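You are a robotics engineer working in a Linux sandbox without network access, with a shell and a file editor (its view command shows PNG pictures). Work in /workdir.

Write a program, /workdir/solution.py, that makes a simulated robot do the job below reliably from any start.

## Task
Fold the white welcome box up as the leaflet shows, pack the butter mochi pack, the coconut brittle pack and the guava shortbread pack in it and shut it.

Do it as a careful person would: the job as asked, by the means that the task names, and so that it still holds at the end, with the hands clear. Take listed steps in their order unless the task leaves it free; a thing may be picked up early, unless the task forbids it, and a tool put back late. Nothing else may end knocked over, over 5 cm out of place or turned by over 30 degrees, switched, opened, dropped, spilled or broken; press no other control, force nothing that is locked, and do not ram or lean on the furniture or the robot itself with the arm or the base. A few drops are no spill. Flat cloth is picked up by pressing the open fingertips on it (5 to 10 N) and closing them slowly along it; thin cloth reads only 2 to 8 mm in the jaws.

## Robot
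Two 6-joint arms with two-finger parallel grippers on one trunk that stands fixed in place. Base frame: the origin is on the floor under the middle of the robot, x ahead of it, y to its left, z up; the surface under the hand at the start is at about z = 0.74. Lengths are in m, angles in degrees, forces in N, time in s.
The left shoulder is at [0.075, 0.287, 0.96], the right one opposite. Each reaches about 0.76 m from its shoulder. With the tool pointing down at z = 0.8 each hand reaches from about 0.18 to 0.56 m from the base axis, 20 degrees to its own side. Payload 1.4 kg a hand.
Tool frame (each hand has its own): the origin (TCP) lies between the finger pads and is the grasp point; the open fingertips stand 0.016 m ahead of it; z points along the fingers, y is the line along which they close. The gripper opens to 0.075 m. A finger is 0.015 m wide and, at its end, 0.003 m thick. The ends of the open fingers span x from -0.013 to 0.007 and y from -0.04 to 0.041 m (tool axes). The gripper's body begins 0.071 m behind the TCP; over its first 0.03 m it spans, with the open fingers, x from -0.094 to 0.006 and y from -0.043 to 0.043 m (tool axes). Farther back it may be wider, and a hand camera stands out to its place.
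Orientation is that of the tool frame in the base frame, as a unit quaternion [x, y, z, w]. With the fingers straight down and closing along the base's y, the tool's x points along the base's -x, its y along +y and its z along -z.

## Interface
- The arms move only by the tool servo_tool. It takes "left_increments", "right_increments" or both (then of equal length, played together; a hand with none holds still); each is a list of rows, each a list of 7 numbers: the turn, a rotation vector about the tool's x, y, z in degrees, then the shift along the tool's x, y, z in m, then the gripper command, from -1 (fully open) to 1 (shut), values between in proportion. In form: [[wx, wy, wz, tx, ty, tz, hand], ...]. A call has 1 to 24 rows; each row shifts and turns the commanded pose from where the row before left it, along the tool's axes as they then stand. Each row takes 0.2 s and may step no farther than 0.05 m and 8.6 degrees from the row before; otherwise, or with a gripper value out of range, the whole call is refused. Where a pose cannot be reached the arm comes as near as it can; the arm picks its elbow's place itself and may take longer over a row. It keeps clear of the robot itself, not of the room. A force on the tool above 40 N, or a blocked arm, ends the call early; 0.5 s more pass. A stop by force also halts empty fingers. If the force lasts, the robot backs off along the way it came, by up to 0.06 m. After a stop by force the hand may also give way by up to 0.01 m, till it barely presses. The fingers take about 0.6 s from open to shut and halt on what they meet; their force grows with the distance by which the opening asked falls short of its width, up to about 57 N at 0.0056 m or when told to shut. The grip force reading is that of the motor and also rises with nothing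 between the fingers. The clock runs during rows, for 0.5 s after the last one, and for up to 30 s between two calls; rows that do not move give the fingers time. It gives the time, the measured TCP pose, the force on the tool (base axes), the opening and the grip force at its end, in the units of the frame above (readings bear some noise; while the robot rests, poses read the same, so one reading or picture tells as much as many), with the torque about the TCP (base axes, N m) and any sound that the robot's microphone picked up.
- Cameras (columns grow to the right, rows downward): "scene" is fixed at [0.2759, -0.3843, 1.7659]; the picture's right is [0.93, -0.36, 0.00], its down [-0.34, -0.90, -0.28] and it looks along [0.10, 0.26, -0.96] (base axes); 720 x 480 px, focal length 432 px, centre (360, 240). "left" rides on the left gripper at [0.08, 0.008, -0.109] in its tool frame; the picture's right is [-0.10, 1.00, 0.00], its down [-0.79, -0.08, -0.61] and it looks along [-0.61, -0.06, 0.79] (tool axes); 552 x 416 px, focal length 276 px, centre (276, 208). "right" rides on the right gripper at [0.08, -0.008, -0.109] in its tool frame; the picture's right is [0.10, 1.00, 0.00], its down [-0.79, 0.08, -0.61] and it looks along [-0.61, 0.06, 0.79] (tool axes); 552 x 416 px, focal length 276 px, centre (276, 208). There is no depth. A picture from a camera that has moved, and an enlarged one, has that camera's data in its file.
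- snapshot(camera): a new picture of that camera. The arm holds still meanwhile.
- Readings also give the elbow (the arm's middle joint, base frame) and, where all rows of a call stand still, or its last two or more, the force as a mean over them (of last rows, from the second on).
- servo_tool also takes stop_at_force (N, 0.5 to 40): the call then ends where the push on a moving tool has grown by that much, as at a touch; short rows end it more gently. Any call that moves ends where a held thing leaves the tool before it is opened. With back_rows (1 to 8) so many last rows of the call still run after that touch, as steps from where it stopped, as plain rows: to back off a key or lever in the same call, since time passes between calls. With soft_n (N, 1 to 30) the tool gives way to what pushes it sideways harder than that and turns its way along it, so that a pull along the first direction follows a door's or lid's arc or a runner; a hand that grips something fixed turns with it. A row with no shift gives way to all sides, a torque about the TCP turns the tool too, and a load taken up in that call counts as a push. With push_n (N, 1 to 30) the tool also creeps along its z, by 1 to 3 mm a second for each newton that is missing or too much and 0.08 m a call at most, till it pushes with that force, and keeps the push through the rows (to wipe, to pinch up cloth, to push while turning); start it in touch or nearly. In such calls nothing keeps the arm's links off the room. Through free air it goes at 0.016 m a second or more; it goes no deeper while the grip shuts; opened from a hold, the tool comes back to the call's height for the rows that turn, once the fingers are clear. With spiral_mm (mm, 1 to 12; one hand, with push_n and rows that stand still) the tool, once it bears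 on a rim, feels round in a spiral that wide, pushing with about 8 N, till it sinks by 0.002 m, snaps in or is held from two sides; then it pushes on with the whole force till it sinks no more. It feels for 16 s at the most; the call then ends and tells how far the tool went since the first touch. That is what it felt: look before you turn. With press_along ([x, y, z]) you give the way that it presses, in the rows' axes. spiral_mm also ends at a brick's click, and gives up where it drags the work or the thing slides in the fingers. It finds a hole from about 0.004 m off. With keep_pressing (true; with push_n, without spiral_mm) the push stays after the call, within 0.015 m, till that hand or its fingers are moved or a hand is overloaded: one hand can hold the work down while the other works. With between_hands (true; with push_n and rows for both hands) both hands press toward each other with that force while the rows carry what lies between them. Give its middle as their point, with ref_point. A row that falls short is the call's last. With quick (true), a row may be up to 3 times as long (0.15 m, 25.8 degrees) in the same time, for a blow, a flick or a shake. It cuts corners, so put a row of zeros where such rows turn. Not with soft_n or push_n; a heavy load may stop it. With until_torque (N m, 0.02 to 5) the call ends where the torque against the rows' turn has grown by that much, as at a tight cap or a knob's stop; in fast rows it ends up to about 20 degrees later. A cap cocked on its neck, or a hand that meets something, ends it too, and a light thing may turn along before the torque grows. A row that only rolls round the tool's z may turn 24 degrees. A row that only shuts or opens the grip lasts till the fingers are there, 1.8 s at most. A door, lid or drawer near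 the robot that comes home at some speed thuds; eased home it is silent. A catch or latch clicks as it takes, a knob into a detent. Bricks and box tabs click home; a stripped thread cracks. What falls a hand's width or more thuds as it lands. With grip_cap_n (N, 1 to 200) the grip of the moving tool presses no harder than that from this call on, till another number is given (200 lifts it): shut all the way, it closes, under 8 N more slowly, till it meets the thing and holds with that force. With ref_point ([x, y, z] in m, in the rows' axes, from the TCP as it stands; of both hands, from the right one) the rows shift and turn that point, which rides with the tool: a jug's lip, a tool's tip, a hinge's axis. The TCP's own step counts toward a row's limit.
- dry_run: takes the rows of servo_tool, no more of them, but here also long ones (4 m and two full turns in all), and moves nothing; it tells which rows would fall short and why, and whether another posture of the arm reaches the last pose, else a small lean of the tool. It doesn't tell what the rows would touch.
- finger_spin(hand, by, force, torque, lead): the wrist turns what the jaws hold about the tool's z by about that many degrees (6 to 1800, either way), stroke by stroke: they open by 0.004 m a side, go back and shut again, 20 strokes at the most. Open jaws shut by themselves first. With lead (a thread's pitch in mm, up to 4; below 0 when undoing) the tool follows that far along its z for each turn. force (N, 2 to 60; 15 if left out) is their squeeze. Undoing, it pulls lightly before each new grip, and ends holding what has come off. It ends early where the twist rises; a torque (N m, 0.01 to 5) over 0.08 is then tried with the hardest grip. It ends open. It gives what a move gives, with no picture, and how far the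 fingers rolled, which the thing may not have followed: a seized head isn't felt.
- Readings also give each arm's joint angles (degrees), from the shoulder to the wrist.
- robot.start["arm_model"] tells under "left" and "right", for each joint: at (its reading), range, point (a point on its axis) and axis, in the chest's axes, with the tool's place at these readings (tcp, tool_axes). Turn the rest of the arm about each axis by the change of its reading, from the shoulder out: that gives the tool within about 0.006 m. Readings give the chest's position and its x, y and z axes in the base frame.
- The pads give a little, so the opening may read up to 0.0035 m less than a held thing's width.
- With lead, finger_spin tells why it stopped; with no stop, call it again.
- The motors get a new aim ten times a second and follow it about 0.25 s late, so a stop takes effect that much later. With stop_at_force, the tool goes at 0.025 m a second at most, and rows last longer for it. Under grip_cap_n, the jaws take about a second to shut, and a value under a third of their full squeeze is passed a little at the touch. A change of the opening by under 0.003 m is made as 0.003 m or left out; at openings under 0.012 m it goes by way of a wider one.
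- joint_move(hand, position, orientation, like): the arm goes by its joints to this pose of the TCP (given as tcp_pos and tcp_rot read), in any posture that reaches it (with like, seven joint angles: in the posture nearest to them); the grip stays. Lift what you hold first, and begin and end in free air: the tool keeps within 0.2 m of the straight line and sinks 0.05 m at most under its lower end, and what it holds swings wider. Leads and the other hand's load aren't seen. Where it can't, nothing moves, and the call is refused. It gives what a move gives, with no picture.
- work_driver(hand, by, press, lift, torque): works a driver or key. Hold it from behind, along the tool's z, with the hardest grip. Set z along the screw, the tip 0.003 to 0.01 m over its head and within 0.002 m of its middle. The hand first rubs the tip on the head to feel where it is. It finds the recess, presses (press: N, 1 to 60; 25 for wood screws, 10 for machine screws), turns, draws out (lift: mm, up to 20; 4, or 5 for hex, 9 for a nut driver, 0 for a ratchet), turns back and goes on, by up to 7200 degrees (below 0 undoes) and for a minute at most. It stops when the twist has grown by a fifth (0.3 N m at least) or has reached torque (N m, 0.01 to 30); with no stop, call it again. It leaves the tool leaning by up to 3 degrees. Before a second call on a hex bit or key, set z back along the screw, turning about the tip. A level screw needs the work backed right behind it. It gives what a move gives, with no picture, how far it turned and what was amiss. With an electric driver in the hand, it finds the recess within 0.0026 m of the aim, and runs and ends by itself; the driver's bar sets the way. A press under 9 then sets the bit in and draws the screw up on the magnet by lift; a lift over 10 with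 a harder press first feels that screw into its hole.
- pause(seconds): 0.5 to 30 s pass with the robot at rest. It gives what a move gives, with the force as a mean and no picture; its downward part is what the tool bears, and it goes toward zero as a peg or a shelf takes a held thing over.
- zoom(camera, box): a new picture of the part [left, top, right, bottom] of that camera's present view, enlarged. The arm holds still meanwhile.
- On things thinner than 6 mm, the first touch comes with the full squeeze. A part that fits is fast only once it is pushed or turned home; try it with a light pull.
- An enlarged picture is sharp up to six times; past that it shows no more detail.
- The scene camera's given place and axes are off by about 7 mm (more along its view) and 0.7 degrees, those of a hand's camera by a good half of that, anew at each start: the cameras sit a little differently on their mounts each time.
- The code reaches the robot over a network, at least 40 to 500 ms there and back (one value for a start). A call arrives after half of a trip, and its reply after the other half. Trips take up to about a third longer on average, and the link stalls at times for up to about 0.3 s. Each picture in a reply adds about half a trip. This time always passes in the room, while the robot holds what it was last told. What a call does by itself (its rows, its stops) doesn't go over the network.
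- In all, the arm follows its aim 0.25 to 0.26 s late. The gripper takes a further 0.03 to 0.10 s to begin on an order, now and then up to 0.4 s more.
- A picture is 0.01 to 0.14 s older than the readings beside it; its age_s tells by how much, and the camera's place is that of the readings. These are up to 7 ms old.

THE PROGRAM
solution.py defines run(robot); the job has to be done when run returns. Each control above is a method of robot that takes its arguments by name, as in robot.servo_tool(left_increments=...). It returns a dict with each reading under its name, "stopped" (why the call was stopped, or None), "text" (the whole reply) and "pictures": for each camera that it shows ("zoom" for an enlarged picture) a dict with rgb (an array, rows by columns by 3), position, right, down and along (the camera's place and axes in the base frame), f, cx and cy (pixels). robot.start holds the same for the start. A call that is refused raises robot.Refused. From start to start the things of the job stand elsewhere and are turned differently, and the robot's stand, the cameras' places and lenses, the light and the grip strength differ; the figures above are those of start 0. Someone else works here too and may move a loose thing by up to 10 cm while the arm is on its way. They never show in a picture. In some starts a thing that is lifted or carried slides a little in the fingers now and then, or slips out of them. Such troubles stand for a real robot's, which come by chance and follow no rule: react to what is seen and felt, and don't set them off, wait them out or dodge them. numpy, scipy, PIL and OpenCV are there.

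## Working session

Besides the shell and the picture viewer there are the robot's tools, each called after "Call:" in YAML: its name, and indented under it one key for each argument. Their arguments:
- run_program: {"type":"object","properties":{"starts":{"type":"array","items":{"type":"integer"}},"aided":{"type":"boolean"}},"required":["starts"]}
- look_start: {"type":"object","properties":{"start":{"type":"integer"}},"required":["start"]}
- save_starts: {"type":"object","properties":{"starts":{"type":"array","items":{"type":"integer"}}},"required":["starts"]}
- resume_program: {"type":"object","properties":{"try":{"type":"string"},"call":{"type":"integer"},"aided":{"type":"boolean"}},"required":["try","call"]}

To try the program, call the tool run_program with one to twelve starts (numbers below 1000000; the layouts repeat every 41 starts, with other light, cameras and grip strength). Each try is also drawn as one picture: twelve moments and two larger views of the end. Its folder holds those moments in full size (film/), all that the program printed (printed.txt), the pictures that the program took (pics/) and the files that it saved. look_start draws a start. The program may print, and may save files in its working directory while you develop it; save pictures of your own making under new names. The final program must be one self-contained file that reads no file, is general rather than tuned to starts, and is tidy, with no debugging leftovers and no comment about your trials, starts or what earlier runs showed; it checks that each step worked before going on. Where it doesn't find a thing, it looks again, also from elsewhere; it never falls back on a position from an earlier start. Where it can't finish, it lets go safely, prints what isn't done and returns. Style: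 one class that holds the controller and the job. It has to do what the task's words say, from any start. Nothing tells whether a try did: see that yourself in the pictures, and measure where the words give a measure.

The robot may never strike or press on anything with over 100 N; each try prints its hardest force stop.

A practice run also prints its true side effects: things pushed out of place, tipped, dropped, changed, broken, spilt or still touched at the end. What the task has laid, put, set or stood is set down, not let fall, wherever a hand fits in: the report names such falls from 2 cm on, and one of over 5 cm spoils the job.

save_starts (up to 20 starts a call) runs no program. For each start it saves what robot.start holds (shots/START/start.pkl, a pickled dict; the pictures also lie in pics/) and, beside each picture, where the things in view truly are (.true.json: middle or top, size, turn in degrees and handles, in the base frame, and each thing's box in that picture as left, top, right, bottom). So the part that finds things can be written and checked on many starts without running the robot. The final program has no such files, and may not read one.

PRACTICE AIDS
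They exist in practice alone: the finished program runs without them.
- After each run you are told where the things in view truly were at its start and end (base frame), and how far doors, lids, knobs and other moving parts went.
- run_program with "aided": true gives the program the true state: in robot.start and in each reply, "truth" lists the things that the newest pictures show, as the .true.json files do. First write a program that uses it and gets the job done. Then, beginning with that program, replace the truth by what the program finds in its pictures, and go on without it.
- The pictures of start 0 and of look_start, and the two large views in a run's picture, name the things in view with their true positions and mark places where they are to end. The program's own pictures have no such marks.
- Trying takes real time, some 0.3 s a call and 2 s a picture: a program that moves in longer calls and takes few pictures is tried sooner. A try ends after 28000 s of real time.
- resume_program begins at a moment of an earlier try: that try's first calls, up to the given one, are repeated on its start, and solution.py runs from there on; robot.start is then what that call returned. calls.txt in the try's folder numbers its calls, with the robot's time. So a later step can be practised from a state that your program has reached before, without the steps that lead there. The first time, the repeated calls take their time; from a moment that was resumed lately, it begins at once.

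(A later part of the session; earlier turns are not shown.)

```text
truly, at the end (base frame, m): white welcome box middle [0.434, -0.08, 0.741], turned 176.0 degrees; butter mochi pack middle [0.442, -0.037, 0.754], turned -91.0 degrees; white welcome box inside top [0.434, -0.082, 0.743], turned 176.0 degrees; coconut brittle pack middle [0.441, -0.088, 0.752], turned -93.0 degrees; guava shortbread pack middle [0.436, -0.138, 0.753], turned 88.0 degrees; white welcome box left lid wing middle [0.5, -0.315, 0.76], turned to 90.7 degrees (shut 90.0, open 0.0); white welcome box lid flap middle [0.412, -0.4, 0.76], turned to 67.5 degrees (shut 90.0, open 0.0); white welcome box lid middle [0.419, -0.306, 0.742], turned to -0.0 degrees (shut 90.0, open 0.0); white welcome box left back ear middle [0.487, -0.177, 0.765], turned to 80.4 degrees (shut 90.0, open 0.0); white welcome box right lid wing middle [0.318, -0.303, 0.742], turned to 0.0 degrees (shut 90.0, open 0.0); white welcome box back wall middle [0.426, -0.196, 0.742], turned to 0.0 degrees (shut 90.0, open 0.0); white welcome box right back ear middle [0.369, -0.168, 0.765], turned to 83.2 degrees (shut 90.0, open 0.0); white welcome box left side middle [0.52, -0.086, 0.766], turned to 90.4 degrees (shut 90.0, open 0.0); white welcome box right side middle [0.348, -0.075, 0.766], turned to 91.6 degrees (shut 90.0, open 0.0); red syrup bottle middle [0.56, -0.615, 0.803], turned -94.0 degrees; bamboo torch leaflet middle [0.763, -0.398, 0.873], turned 91.0 degrees
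truly, parts that move: white welcome box right front ear turns from 90 (shut) to 0 (open) degrees: -0 at the start, -76.4 to 155.7 on the way, 89.6 at the end; white welcome box front wall turns from 90 (shut) to 0 (open) degrees: -0 at the start, -0.2 to 90.9 on the way, 89.4 at the end; white welcome box wall top turns from 90 (shut) to 0 (open) degrees: -0 at the start, -0 to 97.9 on the way, 92.7 at the end; white welcome box right side turns from 90 (shut) to 0 (open) degrees: 0 at the start, 0 to 160.2 on the way, 91.6 at the end; white welcome box inner wall turns from 90 (shut) to 0 (open) degrees: 0 at the start, 0 to 109.8 on the way, 86.5 at the end; white welcome box left front ear turns from 90 (shut) to 0 (open) degrees: -0 at the start, -75.7 to 156.7 on the way, 89.6 at the end; white welcome box right back ear turns from 90 (shut) to 0 (open) degrees: 0 at the start, -76.4 to 156.2 on the way, 83.2 at the end; white welcome box left side turns from 90 (shut) to 0 (open) degrees: 0 at the start, 0 to 160 on the way, 90.4 at the end
find_blank@4 calibrate@42 fold_sides@353 square_sides@466 fold_ears@586 reach_under@613 roll_front@687 pack@1067 fold_flap@1147 FAIL the right lid wing would not fold up
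 [1582] t2583 [0.434, -0.08] 176.0  fw=89 iw=86 lbe=80 lfe=90 llw=91 ls=90 lf=68 rbe=83 rfe=90 rs=92 wt=93

start 8: the program ran to its end; ended at 2417 s after 1368 calls; force stops 2, the hardest at 48 N; side effects: none; picture: runs/093_start8/film.png
truly, at the start (base frame, m): white welcome box middle [0.493, -0.238, 0.741], turned 167.0 degrees; butter mochi pack middle [0.378, 0.078, 0.751], turned -99.0 degrees; white welcome box inside top [0.493, -0.24, 0.743], turned 167.0 degrees; coconut brittle pack middle [0.573, 0.08, 0.749], turned 113.0 degrees; guava shortbread pack middle [0.356, -0.004, 0.75], turned -105.0 degrees; white welcome box right side middle [0.385, -0.212, 0.741], turned to 0.0 degrees (shut 90.0, open 0.0); white welcome box right back ear middle [0.359, -0.324, 0.741], turned to 0.0 degrees (shut 90.0, open 0.0); white welcome box right front ear middle [0.413, -0.098, 0.741], turned to -0.0 degrees (shut 90.0, open 0.0); white welcome box back wall middle [0.466, -0.351, 0.741], turned to -0.0 degrees (shut 90.0, open 0.0); white welcome box front wall middle [0.52, -0.125, 0.741], turned to -0.0 degrees (shut 90.0, open 0.0); white welcome box right lid wing middle [0.342, -0.438, 0.741], turned to 0.0 degrees (shut 90.0, open 0.0); white welcome box wall top middle [0.526, -0.099, 0.741], turned to -0.0 degrees (shut 90.0, open 0.0); white welcome box inner wall middle [0.533, -0.073, 0.741], turned to 0.0 degrees (shut 90.0, open 0.0); white welcome box lid middle [0.44, -0.458, 0.741], turned to 0.0 degrees (shut 90.0, open 0.0); white welcome box left side middle [0.601, -0.264, 0.741], turned to 0.0 degrees (shut 90.0, open 0.0); white welcome box left back ear middle [0.574, -0.376, 0.741], turned to 0.0 degrees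 (shut 90.0, open 0.0)
truly, at the end (base frame, m): white welcome box middle [0.441, -0.108, 0.741], turned 177.0 degrees; butter mochi pack middle [0.449, -0.065, 0.754], turned -93.0 degrees; white welcome box inside top [0.441, -0.109, 0.743], turned 177.0 degrees; coconut brittle pack middle [0.449, -0.115, 0.752], turned 88.0 degrees; guava shortbread pack middle [0.444, -0.163, 0.753], turned -92.0 degrees; white welcome box left lid wing middle [0.512, -0.341, 0.76], turned to 88.4 degrees (shut 90.0, open 0.0); white welcome box lid flap middle [0.426, -0.429, 0.759], turned to 64.3 degrees (shut 90.0, open 0.0); white welcome box lid middle [0.43, -0.334, 0.741], turned to -0.0 degrees (shut 90.0, open 0.0); white welcome box left back ear middle [0.496, -0.203, 0.765], turned to 81.7 degrees (shut 90.0, open 0.0); white welcome box back wall middle [0.436, -0.223, 0.741], turned to 0.0 degrees (shut 90.0, open 0.0); white welcome box right lid wing middle [0.329, -0.332, 0.742], turned to 0.0 degrees (shut 90.0, open 0.0); white welcome box right back ear middle [0.378, -0.196, 0.765], turned to 84.5 degrees (shut 90.0, open 0.0); white welcome box left side middle [0.527, -0.112, 0.766], turned to 90.2 degrees (shut 90.0, open 0.0); white welcome box right side middle [0.355, -0.104, 0.766], turned to 91.6 degrees (shut 90.0, open 0.0); bamboo torch leaflet middle [0.756, -0.496, 0.873], turned 90.0 degrees; white welcome box wall top middle [0.445, -0.019, 0.789], turned to 93.2 degrees (shut 90.0, open 0.0)
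truly, parts that move: white welcome box right side turns from 90 (shut) to 0 (open) degrees: 0 at the start, 0 to 160.9 on the way, 91.6 at the end; white welcome box right back ear turns from 90 (shut) to 0 (open) degrees: 0 at the start, -78.8 to 158.8 on the way, 84.5 at the end; white welcome box right front ear turns from 90 (shut) to 0 (open) degrees: -0 at the start, -78.8 to 151.5 on the way, 89.6 at the end; white welcome box back wall turns from 90 (shut) to 0 (open) degrees: -0 at the start, -0.5 to 6.6 on the way, 0 at the end; white welcome box front wall turns from 90 (shut) to 0 (open) degrees: -0 at the start, -0 to 90.6 on the way, 89.4 at the end; white welcome box right lid wing turns from 90 (shut) to 0 (open) degrees: 0 at the start, -0.1 to 0.2 on the way, 0 at the end; white welcome box wall top turns from 90 (shut) to 0 (open) degrees: -0 at the start, -0 to 97.7 on the way, 93.2 at the end; white welcome box inner wall turns from 90 (shut) to 0 (open) degrees: 0 at the start, 0 to 109.8 on the way, 85.9 at the end
find_blank@4 calibrate@36 fold_sides@339 square_sides@445 fold_ears@547 reach_under@574 roll_front@672 pack@836 fold_flap@912 FAIL the right lid wing would not fold up
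 [1368] t2416 [0.441, -0.108] 177.0  fw=89 iw=86 lbe=82 lfe=90 llw=88 ls=90 lf=64 rbe=84 rfe=90 rs=92 wt=93

start 10: the program ran to its end; ended at 1856 s after 1049 calls; force stops 1, the hardest at 44 N; side effects: wb box roll is still touched; wb box inner is still touched; picture: runs/093_start10/film.png
truly, at the start (base frame, m): white welcome box middle [0.466, -0.078, 0.741], turned -154.0 degrees; butter mochi pack middle [0.423, 0.197, 0.751], turned 60.0 degrees; white welcome box inside top [0.467, -0.079, 0.743], turned -154.0 degrees; coconut brittle pack middle [0.564, 0.231, 0.749], turned 102.0 degrees; guava shortbread pack middle [0.607, 0.129, 0.75], turned -85.0 degrees; white welcome box right side middle [0.366, -0.126, 0.741], turned to 0.0 degrees (shut 90.0, open 0.0); white welcome box right front ear middle [0.315, -0.02, 0.741], turned to -0.0 degrees (shut 90.0, open 0.0); white welcome box inner wall middle [0.392, 0.076, 0.741], turned to 0.0 degrees (shut 90.0, open 0.0); white welcome box wall top middle [0.404, 0.051, 0.741], turned to -0.0 degrees (shut 90.0, open 0.0); white welcome box right back ear middle [0.416, -0.229, 0.741], turned to 0.0 degrees (shut 90.0, open 0.0); white welcome box front wall middle [0.416, 0.027, 0.741], turned to -0.0 degrees (shut 90.0, open 0.0); white welcome box left front ear middle [0.514, 0.076, 0.741], turned to -0.0 degrees (shut 90.0, open 0.0); white welcome box back wall middle [0.516, -0.182, 0.741], turned to -0.0 degrees (shut 90.0, open 0.0); white welcome box right lid wing middle [0.475, -0.328, 0.741], turned to 0.0 degrees (shut 90.0, open 0.0); white welcome box left side middle [0.566, -0.03, 0.741], turned to 0.0 degrees (shut 90.0, open 0.0); white welcome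 box lid middle [0.564, -0.282, 0.741], turned to 0.0 degrees (shut 90.0, open 0.0)
truly, at the end (base frame, m): white welcome box middle [0.357, 0.163, 0.853], turned -180.0 degrees; butter mochi pack middle [0.423, 0.197, 0.751], turned 60.0 degrees; white welcome box inside top [0.357, 0.161, 0.853], turned -180.0 degrees; coconut brittle pack middle [0.564, 0.231, 0.749], turned 102.0 degrees; guava shortbread pack middle [0.607, 0.129, 0.75], turned -85.0 degrees; white welcome box inner wall middle [0.356, 0.241, 0.952], turned to 100.8 degrees (shut 90.0, open 0.0); white welcome box front wall middle [0.356, 0.25, 0.927], turned to 21.0 degrees (shut 90.0, open 0.0); white welcome box wall top middle [0.356, 0.264, 0.95], turned to 26.4 degrees (shut 90.0, open 0.0); white welcome box right front ear middle [0.299, 0.222, 0.925], turned to 85.4 degrees (shut 90.0, open 0.0); white welcome box left front ear middle [0.413, 0.222, 0.925], turned to 86.2 degrees (shut 90.0, open 0.0); white welcome box right side middle [0.27, 0.148, 0.872], turned to 90.8 degrees (shut 90.0, open 0.0); white welcome box left side middle [0.443, 0.149, 0.873], turned to 89.6 degrees (shut 90.0, open 0.0); white welcome box lid flap middle [0.359, -0.145, 0.745], turned to 1.8 degrees (shut 90.0, open 0.0); white welcome box right back ear middle [0.298, 0.075, 0.819], turned to 85.9 degrees (shut 90.0, open 0.0); white welcome box left back ear middle [0.417, 0.075, 0.819], turned to 83.3 degrees (shut 90.0, open 0.0); white welcome box lid middle [0.358, -0.041, 0.764], turned to 11.7 degrees (shut 90.0, open 0.0)
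truly, parts that move: white welcome box right side turns from 90 (shut) to 0 (open) degrees: 0 at the start, 0 to 160.4 on the way, 90.8 at the end; white welcome box right front ear turns from 90 (shut) to 0 (open) degrees: -0 at the start, -77 to 157.3 on the way, 85.4 at the end; white welcome box inner wall turns from 90 (shut) to 0 (open) degrees: 0 at the start, 0 to 121.7 on the way, 100.8 at the end; white welcome box wall top turns from 90 (shut) to 0 (open) degrees: -0 at the start, -0 to 97.4 on the way, 26.4 at the end; white welcome box right back ear turns from 90 (shut) to 0 (open) degrees: 0 at the start, -77 to 160.7 on the way, 85.9 at the end; white welcome box front wall turns from 90 (shut) to 0 (open) degrees: -0 at the start, -0 to 90.7 on the way, 21 at the end; white welcome box left front ear turns from 90 (shut) to 0 (open) degrees: -0 at the start, -77.8 to 160.1 on the way, 86.2 at the end; white welcome box back wall turns from 90 (shut) to 0 (open) degrees: -0 at the start, -0.7 to 13.1 on the way, 13.1 at the end
find_blank@4 calibrate@42 fold_sides@448 square_sides@551 fold_ears@669 reach_under@696 FAIL the box is not to be made out
 [1049] t1856 [0.356, 0.163] -180.0 tilt 36 bw=13 fw=21 iw=101 lbe=83 lfe=86 ls=90 l=12 lf=2 rbe=86 rfe=85 rs=91 wt=26

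start 12: the program ran to its end; ended at 2154 s after 1464 calls; force stops 9, the hardest at 48 N; side effects: none; picture: runs/093_start12/film.png
truly, at the start (base frame, m): white welcome box middle [0.466, -0.237, 0.741], turned 180.0 degrees; butter mochi pack middle [0.315, -0.006, 0.751], turned 147.0 degrees; white welcome box inside top [0.466, -0.239, 0.743], turned 180.0 degrees; coconut brittle pack middle [0.523, 0.09, 0.749], turned -98.0 degrees; guava shortbread pack middle [0.493, 0.006, 0.75], turned 94.0 degrees; white welcome box right side middle [0.355, -0.237, 0.741], turned to 0.0 degrees (shut 90.0, open 0.0); white welcome box right front ear middle [0.356, -0.12, 0.741], turned to -0.0 degrees (shut 90.0, open 0.0); white welcome box right back ear middle [0.355, -0.352, 0.741], turned to 0.0 degrees (shut 90.0, open 0.0); white welcome box front wall middle [0.466, -0.122, 0.741], turned to -0.0 degrees (shut 90.0, open 0.0); white welcome box wall top middle [0.466, -0.094, 0.741], turned to -0.0 degrees (shut 90.0, open 0.0); white welcome box back wall middle [0.465, -0.353, 0.741], turned to -0.0 degrees (shut 90.0, open 0.0); white welcome box inner wall middle [0.466, -0.067, 0.741], turned to 0.0 degrees (shut 90.0, open 0.0); white welcome box right lid wing middle [0.364, -0.467, 0.741], turned to 0.0 degrees (shut 90.0, open 0.0); white welcome box left side middle [0.576, -0.238, 0.741], turned to 0.0 degrees (shut 90.0, open 0.0); white welcome box left front ear middle [0.577, -0.12, 0.741], turned to -0.0 degrees (shut 90.0, open 0.0); white welcome box lid middle [0.465, -0.464, 0.741], turned to 0.0 degrees (shut 90.0, open 0.0)
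truly, at the end (base frame, m): white welcome box middle [0.426, -0.035, 0.741], turned 178.0 degrees; butter mochi pack middle [0.436, 0.022, 0.754], turned 90.0 degrees; white welcome box inside top [0.426, -0.037, 0.743], turned 178.0 degrees; coconut brittle pack middle [0.437, -0.02, 0.752], turned -90.0 degrees; guava shortbread pack middle [0.438, -0.061, 0.753], turned 90.0 degrees; white welcome box lid flap middle [0.422, -0.149, 0.932], turned to 70.6 degrees (shut 90.0, open 0.0); white welcome box lid middle [0.421, -0.171, 0.84], turned to 77.7 degrees (shut 90.0, open 0.0); white welcome box right lid wing middle [0.342, -0.149, 0.842], turned to 96.2 degrees (shut 90.0, open 0.0); white welcome box left lid wing middle [0.502, -0.155, 0.842], turned to 95.2 degrees (shut 90.0, open 0.0); white welcome box right back ear middle [0.363, -0.115, 0.766], turned to 103.3 degrees (shut 90.0, open 0.0); white welcome box left back ear middle [0.483, -0.127, 0.766], turned to 86.5 degrees (shut 90.0, open 0.0); white welcome box back wall middle [0.422, -0.15, 0.747], turned to 14.0 degrees (shut 90.0, open 0.0); white welcome box right side middle [0.339, -0.032, 0.766], turned to 89.4 degrees (shut 90.0, open 0.0); white welcome box left side middle [0.513, -0.038, 0.766], turned to 89.0 degrees (shut 90.0, open 0.0); white welcome box wall top middle [0.429, 0.053, 0.79], turned to 85.7 degrees (shut 90.0, open 0.0); white welcome box inner wall middle [0.429, 0.05, 0.766], turned to 93.4 degrees (shut 90.0, open 0.0)
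truly, parts that move: white welcome box right side turns from 90 (shut) to 0 (open) degrees: 0 at the start, 0 to 158 on the way, 89.4 at the end; white welcome box right front ear turns from 90 (shut) to 0 (open) degrees: -0 at the start, -37 to 153.4 on the way, 89.6 at the end; white welcome box right back ear turns from 90 (shut) to 0 (open) degrees: 0 at the start, -69.4 to 171.8 on the way, 103.3 at the end; white welcome box front wall turns from 90 (shut) to 0 (open) degrees: -0 at the start, -0 to 91.2 on the way, 89.4 at the end; white welcome box wall top turns from 90 (shut) to 0 (open) degrees: -0 at the start, -0 to 97.3 on the way, 85.7 at the end; white welcome box back wall turns from 90 (shut) to 0 (open) degrees: -0 at the start, -0.2 to 37 on the way, 14 at the end; white welcome box inner wall turns from 90 (shut) to 0 (open) degrees: 0 at the start, 0 to 109.3 on the way, 93.4 at the end; white welcome box right lid wing turns from 90 (shut) to 0 (open) degrees: 0 at the start, 0 to 166.2 on the way, 96.2 at the end
find_blank@4 calibrate@34 fold_sides@340 square_sides@444 fold_ears@555 reach_under@582 roll_front@654 pack@776 fold_flap@850 fold_wings@1126 FAIL the lid would not stay shut
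 [1464] t2153 [0.426, -0.035] 178.0  bw=14 fw=89 iw=93 lbe=86 lfe=90 llw=95 ls=89 l=78 lf=71 rbe=103 rfe=90 rlw=96 rs=89 wt=86

start 13: the program ran to its end; ended at 1880 s after 1239 calls; force stops 0; side effects: none; picture: runs/093_start13/film.png
truly, at the start (base frame, m): white welcome box middle [0.414, -0.212, 0.741], turned -153.0 degrees; butter mochi pack middle [0.355, 0.068, 0.751], turned 175.0 degrees; white welcome box inside top [0.415, -0.214, 0.743], turned -153.0 degrees; coconut brittle pack middle [0.461, 0.145, 0.749], turned -113.0 degrees; guava shortbread pack middle [0.495, 0.027, 0.75], turned -92.0 degrees; white welcome box right front ear middle [0.262, -0.158, 0.741], turned to -0.0 degrees (shut 90.0, open 0.0); white welcome box right side middle [0.316, -0.263, 0.741], turned to 0.0 degrees (shut 90.0, open 0.0); white welcome box front wall middle [0.361, -0.109, 0.741], turned to -0.0 degrees (shut 90.0, open 0.0); white welcome box wall top middle [0.349, -0.085, 0.741], turned to -0.0 degrees (shut 90.0, open 0.0); white welcome box inner wall middle [0.336, -0.061, 0.741], turned to 0.0 degrees (shut 90.0, open 0.0); white welcome box left front ear middle [0.459, -0.057, 0.741], turned to -0.0 degrees (shut 90.0, open 0.0); white welcome box right back ear middle [0.368, -0.365, 0.741], turned to 0.0 degrees (shut 90.0, open 0.0); white welcome box left side middle [0.513, -0.162, 0.741], turned to 0.0 degrees (shut 90.0, open 0.0); white welcome box back wall middle [0.467, -0.315, 0.741], turned to -0.0 degrees (shut 90.0, open 0.0); white welcome box left back ear middle [0.565, -0.265, 0.741], turned to 0.0 degrees (shut 90.0, open 0.0); white welcome box right lid wing middle [0.429, -0.463, 0.741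], turned to 0.0 degrees (shut 90.0, open 0.0)
truly, at the end (base frame, m): white welcome box middle [0.443, -0.122, 0.741], turned 178.0 degrees; butter mochi pack middle [0.449, -0.078, 0.754], turned 88.0 degrees; white welcome box inside top [0.443, -0.124, 0.743], turned 178.0 degrees; coconut brittle pack middle [0.447, -0.128, 0.752], turned -92.0 degrees; guava shortbread pack middle [0.443, -0.177, 0.753], turned -92.0 degrees; white welcome box right back ear middle [0.381, -0.209, 0.766], turned to 89.4 degrees (shut 90.0, open 0.0); white welcome box back wall middle [0.44, -0.215, 0.766], turned to 87.3 degrees (shut 90.0, open 0.0); white welcome box right lid wing middle [0.363, -0.123, 0.772], turned to 95.8 degrees (shut 90.0, open 0.0); white welcome box right side middle [0.357, -0.119, 0.766], turned to 89.5 degrees (shut 90.0, open 0.0); white welcome box left back ear middle [0.5, -0.212, 0.766], turned to 89.4 degrees (shut 90.0, open 0.0); white welcome box lid middle [0.443, -0.129, 0.791], turned to 91.9 degrees (shut 90.0, open 0.0); red syrup bottle middle [0.56, -0.665, 0.803], turned -94.0 degrees; white welcome box left lid wing middle [0.524, -0.128, 0.772], turned to 94.3 degrees (shut 90.0, open 0.0)
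truly, parts that move: white welcome box right front ear turns from 90 (shut) to 0 (open) degrees: -0 at the start, -75.7 to 153.6 on the way, 89.6 at the end; white welcome box right side turns from 90 (shut) to 0 (open) degrees: 0 at the start, 0 to 160 on the way, 89.5 at the end; white welcome box front wall turns from 90 (shut) to 0 (open) degrees: -0 at the start, -0 to 90.6 on the way, 89.4 at the end; white welcome box wall top turns from 90 (shut) to 0 (open) degrees: -0 at the start, -0 to 97.8 on the way, 92.4 at the end; white welcome box inner wall turns from 90 (shut) to 0 (open) degrees: 0 at the start, 0 to 109.5 on the way, 86.7 at the end; white welcome box left front ear turns from 90 (shut) to 0 (open) degrees: -0 at the start, -78.9 to 159.5 on the way, 89.6 at the end; white welcome box right back ear turns from 90 (shut) to 0 (open) degrees: 0 at the start, -75.7 to 157 on the way, 89.4 at the end; white welcome box left side turns from 90 (shut) to 0 (open) degrees: 0 at the start, 0 to 161.1 on the way, 89.5 at the end
find_blank@4 calibrate@45 fold_sides@353 square_sides@465 fold_ears@566 reach_under@593 roll_front@665 pack@785 fold_flap@863 fold_wings@1147 shut@1239
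 [1239] t1880 [0.443, -0.122] 178.0  bw=87 fw=89 iw=87 lbe=89 lfe=90 llw=94 ls=90 l=92 lf=88 rbe=89 rfe=90 rlw=96 rs=90 wt=92

start 14: the program ran to its end; ended at 2049 s after 1364 calls; force stops 6, the hardest at 51 N; side effects: none; picture: runs/093_start14/film.png
truly, at the start (base frame, m): white welcome box middle [0.492, -0.24, 0.741], turned 152.0 degrees; butter mochi pack middle [0.403, 0.119, 0.751], turned -93.0 degrees; white welcome box inside top [0.491, -0.241, 0.743], turned 152.0 degrees; coconut brittle pack middle [0.598, 0.014, 0.749], turned -116.0 degrees; guava shortbread pack middle [0.443, 0.018, 0.75], turned 117.0 degrees; white welcome box right side middle [0.395, -0.187, 0.741], turned to 0.0 degrees (shut 90.0, open 0.0); white welcome box right back ear middle [0.34, -0.288, 0.741], turned to 0.0 degrees (shut 90.0, open 0.0); white welcome box back wall middle [0.437, -0.341, 0.741], turned to -0.0 degrees (shut 90.0, open 0.0); white welcome box right front ear middle [0.451, -0.084, 0.741], turned to -0.0 degrees (shut 90.0, open 0.0); white welcome box right lid wing middle [0.295, -0.394, 0.741], turned to 0.0 degrees (shut 90.0, open 0.0); white welcome box front wall middle [0.547, -0.138, 0.741], turned to -0.0 degrees (shut 90.0, open 0.0); white welcome box lid middle [0.385, -0.439, 0.741], turned to 0.0 degrees (shut 90.0, open 0.0); white welcome box wall top middle [0.56, -0.114, 0.741], turned to -0.0 degrees (shut 90.0, open 0.0); white welcome box left side middle [0.59, -0.292, 0.741], turned to 0.0 degrees (shut 90.0, open 0.0); white welcome box inner wall middle [0.573, -0.09, 0.741], turned to 0.0 degrees (shut 90.0, open 0.0); white welcome box left back ear middle [0.535, -0.393, 0.741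], turned to 0.0 degrees (shut 90.0, open 0.0)
truly, at the end (base frame, m): white welcome box middle [0.434, -0.125, 0.741], turned 175.0 degrees; butter mochi pack middle [0.413, -0.08, 0.754], turned 88.0 degrees; white welcome box inside top [0.433, -0.127, 0.743], turned 175.0 degrees; coconut brittle pack middle [0.413, -0.131, 0.752], turned -96.0 degrees; guava shortbread pack middle [0.404, -0.177, 0.753], turned 86.0 degrees; white welcome box left lid wing middle [0.494, -0.36, 0.76], turned to 98.9 degrees (shut 90.0, open 0.0); white welcome box lid flap middle [0.408, -0.445, 0.759], turned to 64.3 degrees (shut 90.0, open 0.0); white welcome box lid middle [0.416, -0.351, 0.741], turned to 0.0 degrees (shut 90.0, open 0.0); white welcome box left back ear middle [0.486, -0.222, 0.765], turned to 81.4 degrees (shut 90.0, open 0.0); white welcome box right lid wing middle [0.315, -0.346, 0.742], turned to 0.0 degrees (shut 90.0, open 0.0); white welcome box back wall middle [0.424, -0.241, 0.741], turned to -0.0 degrees (shut 90.0, open 0.0); white welcome box right back ear middle [0.367, -0.213, 0.765], turned to 80.2 degrees (shut 90.0, open 0.0); white welcome box left side middle [0.52, -0.132, 0.766], turned to 90.0 degrees (shut 90.0, open 0.0); white welcome box right side middle [0.348, -0.118, 0.766], turned to 91.5 degrees (shut 90.0, open 0.0); red syrup bottle middle [0.61, -0.665, 0.803], turned -94.0 degrees; white welcome box wall top middle [0.441, -0.037, 0.789], turned to 92.3 degrees (shut 90.0, open 0.0)
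truly, parts that move: white welcome box right side turns from 90 (shut) to 0 (open) degrees: 0 at the start, 0 to 160.2 on the way, 91.5 at the end; white welcome box right back ear turns from 90 (shut) to 0 (open) degrees: 0 at the start, -76.5 to 154.1 on the way, 80.2 at the end; white welcome box back wall turns from 90 (shut) to 0 (open) degrees: -0 at the start, -8.5 to 6.9 on the way, -0 at the end; white welcome box right front ear turns from 90 (shut) to 0 (open) degrees: -0 at the start, -76.5 to 158.5 on the way, 89.6 at the end; white welcome box right lid wing turns from 90 (shut) to 0 (open) degrees: 0 at the start, -6.9 to 2.1 on the way, 0 at the end; white welcome box front wall turns from 90 (shut) to 0 (open) degrees: -0 at the start, -0.2 to 90.6 on the way, 89.4 at the end; white welcome box lid turns from 90 (shut) to 0 (open) degrees: 0 at the start, -4.8 to 3 on the way, 0 at the end; white welcome box wall top turns from 90 (shut) to 0 (open) degrees: -0 at the start, -0 to 98.4 on the way, 92.3 at the end
find_blank@4 calibrate@34 fold_sides@320 square_sides@430 fold_ears@530 reach_under@557 roll_front@653 pack@795 fold_flap@870 FAIL the right lid wing would not fold up
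 [1364] t2049 [0.434, -0.125] 175.0  fw=89 iw=87 lbe=81 lfe=90 llw=99 ls=90 lf=64 rbe=80 rfe=90 rs=92 wt=92

start 15: the program ran to its end; ended at 1046 s after 675 calls; force stops 1, the hardest at 40 N; side effects: none; picture: runs/093_start15/film.png
truly, at the start (base frame, m): white welcome box middle [0.379, -0.133, 0.741], turned -174.0 degrees; butter mochi pack middle [0.296, 0.124, 0.751], turned -60.0 degrees; white welcome box inside top [0.379, -0.135, 0.743], turned -174.0 degrees; coconut brittle pack middle [0.488, 0.18, 0.749], turned -93.0 degrees; guava shortbread pack middle [0.526, 0.082, 0.75], turned -81.0 degrees; white welcome box inner wall middle [0.361, 0.036, 0.741], turned to 0.0 degrees (shut 90.0, open 0.0); white welcome box wall top middle [0.364, 0.009, 0.741], turned to -0.0 degrees (shut 90.0, open 0.0); white welcome box right side middle [0.269, -0.144, 0.741], turned to 0.0 degrees (shut 90.0, open 0.0); white welcome box right front ear middle [0.257, -0.027, 0.741], turned to -0.0 degrees (shut 90.0, open 0.0); white welcome box front wall middle [0.367, -0.018, 0.741], turned to -0.0 degrees (shut 90.0, open 0.0); white welcome box left front ear middle [0.477, -0.005, 0.741], turned to -0.0 degrees (shut 90.0, open 0.0); white welcome box right back ear middle [0.28, -0.259, 0.741], turned to 0.0 degrees (shut 90.0, open 0.0); white welcome box back wall middle [0.39, -0.248, 0.741], turned to -0.0 degrees (shut 90.0, open 0.0); white welcome box left side middle [0.489, -0.122, 0.741], turned to 0.0 degrees (shut 90.0, open 0.0); white welcome box left back ear middle [0.5, -0.236, 0.741], turned to 0.0 degrees (shut 90.0, open 0.0); white welcome box right lid wing middle [0.302, -0.372, 0.741], turned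 to 0.0 degrees (shut 90.0, open 0.0)
truly, at the end (base frame, m): white welcome box middle [0.429, -0.144, 0.742], turned 180.0 degrees; butter mochi pack middle [0.296, 0.124, 0.751], turned -60.0 degrees; white welcome box inside top [0.429, -0.145, 0.743], turned 180.0 degrees; coconut brittle pack middle [0.488, 0.18, 0.749], turned -93.0 degrees; guava shortbread pack middle [0.529, 0.084, 0.75], turned -81.0 degrees; white welcome box right lid wing middle [0.326, -0.372, 0.742], turned to 0.1 degrees (shut 90.0, open 0.0); white welcome box lid flap middle [0.426, -0.476, 0.742], turned to 0.1 degrees (shut 90.0, open 0.0); white welcome box lid middle [0.427, -0.37, 0.742], turned to -0.0 degrees (shut 90.0, open 0.0); white welcome box right back ear middle [0.369, -0.235, 0.765], turned to 82.4 degrees (shut 90.0, open 0.0); white welcome box back wall middle [0.428, -0.26, 0.742], turned to 0.0 degrees (shut 90.0, open 0.0); white welcome box right side middle [0.343, -0.143, 0.766], turned to 91.2 degrees (shut 90.0, open 0.0); white welcome box left lid wing middle [0.528, -0.374, 0.742], turned to 0.2 degrees (shut 90.0, open 0.0); white welcome box left back ear middle [0.488, -0.235, 0.765], turned to 84.8 degrees (shut 90.0, open 0.0); red syrup bottle middle [0.51, -0.615, 0.803], turned -94.0 degrees; blue syrup bottle middle [0.51, -0.697, 0.803], turned -87.0 degrees; white welcome box left side middle [0.515, -0.145, 0.766], turned to 90.2 degrees (shut 90.0, open 0.0)
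truly, parts that move: white welcome box inner wall turns from 90 (shut) to 0 (open) degrees: 0 at the start, 0 to 109.4 on the way, 86 at the end; white welcome box wall top turns from 90 (shut) to 0 (open) degrees: -0 at the start, -0 to 97.4 on the way, 93.1 at the end; white welcome box right side turns from 90 (shut) to 0 (open) degrees: 0 at the start, 0 to 159.4 on the way, 91.2 at the end; white welcome box right front ear turns from 90 (shut) to 0 (open) degrees: -0 at the start, -74 to 155.7 on the way, 89.6 at the end; white welcome box front wall turns from 90 (shut) to 0 (open) degrees: -0 at the start, -0 to 91 on the way, 89.4 at the end; white welcome box left front ear turns from 90 (shut) to 0 (open) degrees: -0 at the start, -78.9 to 155.2 on the way, 89.6 at the end; white welcome box right back ear turns from 90 (shut) to 0 (open) degrees: 0 at the start, -73.9 to 156.1 on the way, 82.4 at the end; white welcome box back wall turns from 90 (shut) to 0 (open) degrees: -0 at the start, -0.4 to 6.1 on the way, 0 at the end
find_blank@4 calibrate@43 fold_sides@306 square_sides@414 fold_ears@519 reach_under@546 roll_front@648 FAIL the butter mochi pack is not to be seen
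 [675] t1045 [0.429, -0.144] 180.0  fw=89 iw=86 lbe=85 lfe=90 ls=90 rbe=82 rfe=90 rs=91 wt=93

start 16: the program ran to its end; ended at 2203 s after 1186 calls; force stops 0; side effects: none; picture: runs/093_start16/film.png
truly, at the start (base frame, m): white welcome box middle [0.419, -0.211, 0.741], turned 161.0 degrees; butter mochi pack middle [0.37, 0.08, 0.751], turned 145.0 degrees; white welcome box inside top [0.418, -0.213, 0.743], turned 161.0 degrees; coconut brittle pack middle [0.505, 0.145, 0.749], turned -81.0 degrees; guava shortbread pack middle [0.532, 0.058, 0.75], turned -108.0 degrees; white welcome box right side middle [0.315, -0.174, 0.741], turned to 0.0 degrees (shut 90.0, open 0.0); white welcome box right front ear middle [0.354, -0.063, 0.741], turned to -0.0 degrees (shut 90.0, open 0.0); white welcome box right back ear middle [0.276, -0.283, 0.741], turned to 0.0 degrees (shut 90.0, open 0.0); white welcome box back wall middle [0.38, -0.32, 0.741], turned to -0.0 degrees (shut 90.0, open 0.0); white welcome box inner wall middle [0.476, -0.051, 0.741], turned to 0.0 degrees (shut 90.0, open 0.0); white welcome box front wall middle [0.458, -0.102, 0.741], turned to -0.0 degrees (shut 90.0, open 0.0); white welcome box wall top middle [0.467, -0.076, 0.741], turned to -0.0 degrees (shut 90.0, open 0.0); white welcome box right lid wing middle [0.248, -0.394, 0.741], turned to 0.0 degrees (shut 90.0, open 0.0); white welcome box left side middle [0.523, -0.248, 0.741], turned to 0.0 degrees (shut 90.0, open 0.0); white welcome box lid middle [0.344, -0.424, 0.741], turned to 0.0 degrees (shut 90.0, open 0.0); white welcome box left back ear middle [0.485, -0.356, 0.741], turned to 0.0 degrees (shut 90.0, open 0.0)
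truly, at the end (base frame, m): white welcome box middle [0.438, -0.089, 0.741], turned -177.0 degrees; butter mochi pack middle [0.442, -0.044, 0.754], turned 93.0 degrees; white welcome box inside top [0.438, -0.091, 0.743], turned -177.0 degrees; coconut brittle pack middle [0.444, -0.094, 0.752], turned -87.0 degrees; guava shortbread pack middle [0.449, -0.143, 0.753], turned -87.0 degrees; white welcome box right back ear middle [0.383, -0.18, 0.766], turned to 89.4 degrees (shut 90.0, open 0.0); white welcome box back wall middle [0.442, -0.181, 0.766], turned to 87.7 degrees (shut 90.0, open 0.0); white welcome box right lid wing middle [0.358, -0.097, 0.767], turned to 96.5 degrees (shut 90.0, open 0.0); white welcome box right side middle [0.351, -0.093, 0.766], turned to 89.6 degrees (shut 90.0, open 0.0); white welcome box left back ear middle [0.502, -0.174, 0.766], turned to 89.4 degrees (shut 90.0, open 0.0); white welcome box lid middle [0.438, -0.096, 0.786], turned to 94.4 degrees (shut 90.0, open 0.0); red syrup bottle middle [0.56, -0.665, 0.803], turned -94.0 degrees
truly, parts that move: white welcome box right side turns from 90 (shut) to 0 (open) degrees: 0 at the start, 0 to 160.4 on the way, 89.6 at the end; white welcome box right front ear turns from 90 (shut) to 0 (open) degrees: -0 at the start, -77.2 to 153.1 on the way, 89.6 at the end; white welcome box right back ear turns from 90 (shut) to 0 (open) degrees: 0 at the start, -77.2 to 157.7 on the way, 89.4 at the end; white welcome box back wall turns from 90 (shut) to 0 (open) degrees: -0 at the start, -0.1 to 90.5 on the way, 87.7 at the end; white welcome box inner wall turns from 90 (shut) to 0 (open) degrees: 0 at the start, 0 to 109.5 on the way, 85.8 at the end; white welcome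 box front wall turns from 90 (shut) to 0 (open) degrees: -0 at the start, -0 to 90.6 on the way, 89.4 at the end; white welcome box wall top turns from 90 (shut) to 0 (open) degrees: -0 at the start, -0 to 97.4 on the way, 93.4 at the end; white welcome box right lid wing turns from 90 (shut) to 0 (open) degrees: 0 at the start, 0 to 165.7 on the way, 96.5 at the end
find_blank@4 calibrate@41 fold_sides@285 square_sides@397 fold_ears@498 reach_under@525 roll_front@597 pack@740 fold_flap@818 fold_wings@1095 shut@1186
 [1186] t2202 [0.438, -0.089] -177.0  bw=88 fw=89 iw=86 lbe=89 lfe=90 llw=97 ls=90 l=94 lf=85 rbe=89 rfe=90 rlw=96 rs=90 wt=93

start 17: the program ran to its end; ended at 2831 s after 1557 calls; force stops 1, the hardest at 40 N; side effects: none; picture: runs/093_start17/film.png
truly, at the start (base frame, m): white welcome box middle [0.413, -0.199, 0.741], turned -176.0 degrees; butter mochi pack middle [0.333, 0.186, 0.751], turned -90.0 degrees; white welcome box inside top [0.413, -0.201, 0.743], turned -176.0 degrees; coconut brittle pack middle [0.354, 0.084, 0.749], turned -101.0 degrees; guava shortbread pack middle [0.502, 0.138, 0.75], turned -32.0 degrees; white welcome box right front ear middle [0.295, -0.089, 0.741], turned to -0.0 degrees (shut 90.0, open 0.0); white welcome box right side middle [0.302, -0.206, 0.741], turned to 0.0 degrees (shut 90.0, open 0.0); white welcome box inner wall middle [0.402, -0.029, 0.741], turned to 0.0 degrees (shut 90.0, open 0.0); white welcome box front wall middle [0.406, -0.083, 0.741], turned to -0.0 degrees (shut 90.0, open 0.0); white welcome box wall top middle [0.404, -0.056, 0.741], turned to -0.0 degrees (shut 90.0, open 0.0); white welcome box right back ear middle [0.31, -0.321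, 0.741], turned to 0.0 degrees (shut 90.0, open 0.0); white welcome box back wall middle [0.42, -0.315, 0.741], turned to -0.0 degrees (shut 90.0, open 0.0); white welcome box left front ear middle [0.516, -0.075, 0.741], turned to -0.0 degrees (shut 90.0, open 0.0); white welcome box left side middle [0.523, -0.192, 0.741], turned to 0.0 degrees (shut 90.0, open 0.0); white welcome box left back ear middle [0.53, -0.307, 0.741], turned to 0.0 degrees (shut 90.0, open 0.0); white welcome box right lid wing middle [0.327, -0.434, 0.741], turned to 0.0 degrees (shut 90.0, open 0.0)
truly, at the end (base frame, m): white welcome box middle [0.447, -0.081, 0.741], turned -178.0 degrees; butter mochi pack middle [0.443, -0.044, 0.754], turned 94.0 degrees; white welcome box inside top [0.447, -0.082, 0.743], turned -178.0 degrees; coconut brittle pack middle [0.446, -0.089, 0.752], turned -88.0 degrees; guava shortbread pack middle [0.45, -0.139, 0.753], turned -88.0 degrees; white welcome box right back ear middle [0.391, -0.172, 0.765], turned to 89.4 degrees (shut 90.0, open 0.0); red syrup bottle middle [0.51, -0.615, 0.803], turned -94.0 degrees; white welcome box back wall middle [0.45, -0.173, 0.766], turned to 87.4 degrees (shut 90.0, open 0.0); white welcome box right lid wing middle [0.367, -0.088, 0.771], turned to 95.5 degrees (shut 90.0, open 0.0); white welcome box right side middle [0.361, -0.084, 0.766], turned to 90.6 degrees (shut 90.0, open 0.0); white welcome box left back ear middle [0.51, -0.167, 0.765], turned to 89.4 degrees (shut 90.0, open 0.0); blue syrup bottle middle [0.51, -0.697, 0.803], turned -87.0 degrees; white welcome box lid middle [0.447, -0.088, 0.789], turned to 92.8 degrees (shut 90.0, open 0.0)
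truly, parts that move: white welcome box right front ear turns from 90 (shut) to 0 (open) degrees: -0 at the start, -78.9 to 156.8 on the way, 89.6 at the end; white welcome box right side turns from 90 (shut) to 0 (open) degrees: 0 at the start, 0 to 161.7 on the way, 90.6 at the end; white welcome box inner wall turns from 90 (shut) to 0 (open) degrees: 0 at the start, 0 to 110.1 on the way, 86.8 at the end; white welcome box front wall turns from 90 (shut) to 0 (open) degrees: -0 at the start, -0 to 90.9 on the way, 89.4 at the end; white welcome box wall top turns from 90 (shut) to 0 (open) degrees: -0 at the start, -0 to 98.5 on the way, 92.3 at the end; white welcome box right back ear turns from 90 (shut) to 0 (open) degrees: 0 at the start, -78.9 to 155.1 on the way, 89.4 at the end; white welcome box back wall turns from 90 (shut) to 0 (open) degrees: -0 at the start, -0.7 to 90.5 on the way, 87.4 at the end; white welcome box left front ear turns from 90 (shut) to 0 (open) degrees: -0 at the start, -77.2 to 156 on the way, 89.6 at the end
find_blank@4 calibrate@41 fold_sides@321 square_sides@455 fold_ears@559 reach_under@586 roll_front@888 pack@1017 fold_flap@1091 fold_wings@1405 shut@1557
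 [1557] t2831 [0.447, -0.081] -178.0  bw=87 fw=89 iw=87 lbe=89 lfe=90 llw=96 ls=90 l=93 lf=87 rbe=89 rfe=90 rlw=96 rs=91 wt=92

start 19: the program ran to its end; ended at 2218 s after 1452 calls; force stops 3, the hardest at 47 N; side effects: none; picture: runs/093_start19/film.png
truly, at the start (base frame, m): white welcome box middle [0.424, -0.077, 0.741], turned -165.0 degrees; butter mochi pack middle [0.336, 0.244, 0.751], turned -109.0 degrees; white welcome box inside top [0.424, -0.079, 0.743], turned -165.0 degrees; coconut brittle pack middle [0.468, 0.259, 0.749], turned 150.0 degrees; guava shortbread pack middle [0.439, 0.164, 0.75], turned 90.0 degrees; white welcome box right front ear middle [0.287, 0.009, 0.741], turned to -0.0 degrees (shut 90.0, open 0.0); white welcome box right side middle [0.317, -0.105, 0.741], turned to 0.0 degrees (shut 90.0, open 0.0); white welcome box front wall middle [0.394, 0.035, 0.741], turned to -0.0 degrees (shut 90.0, open 0.0); white welcome box wall top middle [0.387, 0.062, 0.741], turned to -0.0 degrees (shut 90.0, open 0.0); white welcome box inner wall middle [0.381, 0.088, 0.741], turned to 0.0 degrees (shut 90.0, open 0.0); white welcome box right back ear middle [0.346, -0.216, 0.741], turned to 0.0 degrees (shut 90.0, open 0.0); white welcome box back wall middle [0.453, -0.189, 0.741], turned to -0.0 degrees (shut 90.0, open 0.0); white welcome box left front ear middle [0.501, 0.065, 0.741], turned to -0.0 degrees (shut 90.0, open 0.0); white welcome box left side middle [0.531, -0.049, 0.741], turned to 0.0 degrees (shut 90.0, open 0.0); white welcome box right lid wing middle [0.384, -0.324, 0.741], turned to 0.0 degrees (shut 90.0, open 0.0); white welcome box left back ear middle [0.56,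 -0.16, 0.741], turned to 0.0 degrees (shut 90.0, open 0.0)
truly, at the end (base frame, m): white welcome box middle [0.464, 0.16, 0.741], turned 159.0 degrees; butter mochi pack middle [0.492, 0.215, 0.754], turned -111.0 degrees; white welcome box inside top [0.463, 0.158, 0.743], turned 159.0 degrees; coconut brittle pack middle [0.476, 0.176, 0.752], turned 69.0 degrees; guava shortbread pack middle [0.467, 0.136, 0.753], turned 69.0 degrees; white welcome box lid flap middle [0.41, 0.017, 0.949], turned to -2.4 degrees (shut 90.0, open 0.0); white welcome box right lid wing middle [0.344, 0.071, 0.848], turned to 94.7 degrees (shut 90.0, open 0.0); white welcome box lid middle [0.413, 0.025, 0.844], turned to 66.1 degrees (shut 90.0, open 0.0); white welcome box left lid wing middle [0.493, 0.014, 0.848], turned to 98.3 degrees (shut 90.0, open 0.0); white welcome box right back ear middle [0.378, 0.105, 0.766], turned to 103.5 degrees (shut 90.0, open 0.0); white welcome box back wall middle [0.423, 0.053, 0.749], turned to 19.3 degrees (shut 90.0, open 0.0); white welcome box left back ear middle [0.488, 0.053, 0.766], turned to 83.7 degrees (shut 90.0, open 0.0); white welcome box right side middle [0.383, 0.191, 0.766], turned to 88.9 degrees (shut 90.0, open 0.0); white welcome box wall top middle [0.496, 0.243, 0.79], turned to 84.5 degrees (shut 90.0, open 0.0); white welcome box left side middle [0.545, 0.129, 0.766], turned to 88.9 degrees (shut 90.0, open 0.0); white welcome box front wall middle [0.497, 0.246, 0.766], turned to 89.5 degrees (shut 90.0, open 0.0)
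truly, parts that move: white welcome box right front ear turns from 90 (shut) to 0 (open) degrees: -0 at the start, -78.9 to 156 on the way, 89.6 at the end; white welcome box right side turns from 90 (shut) to 0 (open) degrees: 0 at the start, 0 to 161.4 on the way, 88.9 at the end; white welcome box front wall turns from 90 (shut) to 0 (open) degrees: -0 at the start, -0 to 90.6 on the way, 89.5 at the end; white welcome box wall top turns from 90 (shut) to 0 (open) degrees: -0 at the start, -0 to 97.7 on the way, 84.5 at the end; white welcome box inner wall turns from 90 (shut) to 0 (open) degrees: 0 at the start, 0 to 109.7 on the way, 95.2 at the end; white welcome box right back ear turns from 90 (shut) to 0 (open) degrees: 0 at the start, -78.9 to 172 on the way, 103.5 at the end; white welcome box back wall turns from 90 (shut) to 0 (open) degrees: -0 at the start, -0.4 to 90.5 on the way, 19.3 at the end; white welcome box left front ear turns from 90 (shut) to 0 (open) degrees: -0 at the start, -78.6 to 157.7 on the way, 89.6 at the end
find_blank@4 calibrate@41 fold_sides@376 square_sides@482 fold_ears@583 reach_under@612 roll_front@712 pack@817 fold_flap@896 fold_wings@1155 FAIL the lid would not stay shut
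 [1452] t2218 [0.464, 0.16] 159.0  bw=19 fw=90 iw=95 lbe=84 lfe=90 llw=98 ls=89 l=66 lf=-2 rbe=104 rfe=90 rlw=95 rs=89 wt=84
```

```bash
cd /workdir/runs; for s in 7 8 14; do echo "--- $s"; sed -n '/== fold_flap/,$p' 093_start$s/log.txt | grep -n "right lid wing" | cut -c1-520 | head -4; done
```

```text
--- 7
6: Lr65(-7,-8,-2);<34,4,2> Lr85(-4,-9,-2); M rs=92+0; Lr83(-5,-11,-2);   right lid wing (0, -1) ease 4.4 up 2.1; -3:0/w52/F9<-3,-2,-2> -3:0/w52/F22 -3:0/w52/F22 -3:0/w44/F22 -3:0/w35/F24 -3:0/w28/F24 -3:0/w20/F24 -3:0/w12/F23 -3:0/w4/F26 -3:0/w0/F26 -3:0/w0/F26 99:0/w0/F15  Lr74(-6,-12,-1); Lr84(-5,-11,-1); M rlw=0+2;
7: Lr84(-6,-10,-1);   right lid wing (0, -1) ease 4.4 up 2.2; -3:0/w53/F2<-4,-4,-3> -3:0/w53/F22 -3:0/w52/F25 -3:0/w44/F24 -3:0/w34/F25 -3:0/w25/F24 -3:0/w17/F23 -3:0/w7/F26 -3:0/w0/F22 -3:0/w0/F25 -2:0/w0/F25 99:0/w0/F15  Lr78(-7,-12,-2); Lr83(-6,-11,-2); M rlw=0+2;
8: Lr84(-7,-10,-2);   right lid wing (0, -1) ease 4.3 up 2.5; -3:0/w53/F2<-4,-3,-1> -3:0/w52/F24 -3:0/w52/F25 -3:0/w44/F19 -3:0/w34/F24 -3:0/w25/F22 -3:0/w16/F24 -3:0/w6/F22 -3:0/w0/F23 -3:0/w0/F24 -2:0/w0/F25 99:0/w0/F16  Lr79(-6,-12,-1); Lr83(-6,-11,-1); M rlw=-0+2;
9: Lr85(-6,-10,-1);   right lid wing (0, -1) ease 4.3 up 2.2; -3:-0/w53/F-1 -3:-0/w52/F26 -3:-0/w52/F27 -3:-0/w42/F23 -3:-0/w33/F24 -3:-0/w24/F23 -3:-0/w14/F22 -3:-0/w6/F24 -3:-0/w0/F22 -3:-0/w0/F23 -2:-0/w0/F25 99:-0/w0/F15<4,3,2>  Lr82(-7,-12,-1); Lr82(-7,-11,-2); M rlw=0+2;
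--- 8
7: Lr75(2,7,0);<36,-5,5> Lr86(2,7,0); M rs=92+0; Lr87(3,4,0);   right lid wing (0, 1) ease 4.4 up 2.5; -3:0/w53/F4<-5,-2,-3> -3:0/w53/F22 -3:0/w52/F26 -3:0/w43/F23 -3:-0/w35/F24 -3:0/w26/F22 -3:0/w18/F25 -3:0/w8/F22 -3:0/w0/F28 -3:0/w0/F28 -2:0/w0/F27 99:0/w0/F17  Lr83(2,5,1); Lr82(2,5,1); M rlw=0+2;
8: Lr87(3,5,0);   right lid wing (0, 1) ease 4.3 up 3.2; -3:-0/w53/F-1<-2,0,-1> -3:-0/w52/F25 -3:-0/w52/F25 -3:-0/w43/F21 -3:-0/w34/F24 -3:-0/w25/F20 -3:-0/w16/F23 -3:-0/w5/F24 -3:-0/w0/F24 -3:-0/w0/F27 -2:-0/w0/F28 99:-0/w0/F18  Lr84(1,5,1); Lr83(2,4,0); M rlw=0+4;
9: Lr86(3,4,0);   right lid wing (0, 1) ease 4.3 up 3.7; -3:-0/w53/F-4 -3:-0/w52/F27 -3:-0/w52/F25 -3:-0/w42/F21 -3:-0/w33/F21 -3:-0/w23/F23 -3:-0/w13/F17 -3:-0/w4/F25 -3:-0/w0/F29 -3:-0/w0/F25 -2:-0/w0/F24 99:-0/w0/F16<3,2,1>  Lr85(3,4,1); Lr83(2,4,1); M rlw=0+4;
10: Lr86(4,5,1);   right lid wing (0, 1) ease 4.3 up 2.6; -3:0/w52/F-2 -3:-0/w52/F27 -3:-0/w52/F25 -3:-0/w42/F26 -3:-0/w32/F26 -3:-0/w22/F24 -3:-0/w12/F24 -3:-0/w2/F22 -3:-0/w0/F24<-2,0,-1> -3:-0/w0/F24 -2:-0/w0/F23 99:-0/w0/F17<5,4,2>  Lr84(2,5,1); Lr83(2,5,1); M rlw=0+2;
--- 14
7: Lr75(-14,-13,-1);<35,0,3> Lr82(-14,-12,-1); M rs=92-12; Lr86(-16,-13,-1) rs=92-12;   right lid wing (0, 1) ease 4.4 up 4.1; -3:0/w52/F10 -3:0/w52/F23 -3:0/w52/F24 -3:0/w44/F24<-2,-1,-1> -3:1/w42/F24 -3:1/w42/F23 -2:2/w42/F26 99:0/w30/F19 <-3,0,-2> Lr69(-18,-13,-1) rs=92-11; Lr78(-17,-14,-1) rs=92-11; M rlw=0+4;
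8: Lr84(-16,-12,-1) rs=92-11;   right lid wing (0, 1) ease 4.4 up 4.7; -3:0/w52/F7<-3,-2,-2> -3:0/w52/F24 -3:0/w52/F24 -3:0/w44/F23 -3:-0/w40/F24 -3:-0/w30/F25 -3:0/w21/F26 -3:0/w12/F25 -3:0/w4/F25 -3:0/w0/F27 -3:0/w0/F26 99:0/w0/F15 <-3,0,-1> Lr73(-18,-12,-1) rs=92-10; Lr79(-17,-13,-1) rs=92-10; M rlw=0+4;
9: Lr83(-16,-10,-1) rs=92-10;   right lid wing (0, 1) ease 4.3 up 4.2; -3:0/w53/F7<-4,-2,-2> -3:0/w53/F23 -3:0/w53/F23 -3:0/w44/F23 -3:-0/w36/F25 -3:-0/w28/F23 -3:-0/w20/F26 -3:-0/w10/F25 -3:-0/w0/F25 -3:-0/w0/F26 -2:-0/w0/F26 99:0/w0/F13<2,0,1> <-2,0,-1> Lr67(-15,-11,-1) rs=92-8; Lr78(-17,-12,-1) rs=92-7; M rlw=0+6;
10: Lr83(-16,-10,-1) rs=92-7;   right lid wing (0, 1) ease 4.3 up 4.7; -3:0/w52/F1<-9,-4,-4> -3:-1/w52/F13<-3,-1,-1> -3:-1/w52/F9<1,-7,-4> -3:-1/w43/F8<-2,-3,-3> -3:-1/w34/F7<1,-3,-1> -3:-1/w24/F7<1,-2,-1> -3:-1/w14/F5 -3:-1/w6/F7<2,-1,0> -3:-2/w0/F6<2,-1,0> -3:-2/w0/F4 -2:-2/w0/F6 99:-5/w0/F16<-8,22,14> <-2,-2,-2> Lr78(-15,-11,-1); Lr77(-16,-13,-1); M rlw=-1+3;
```

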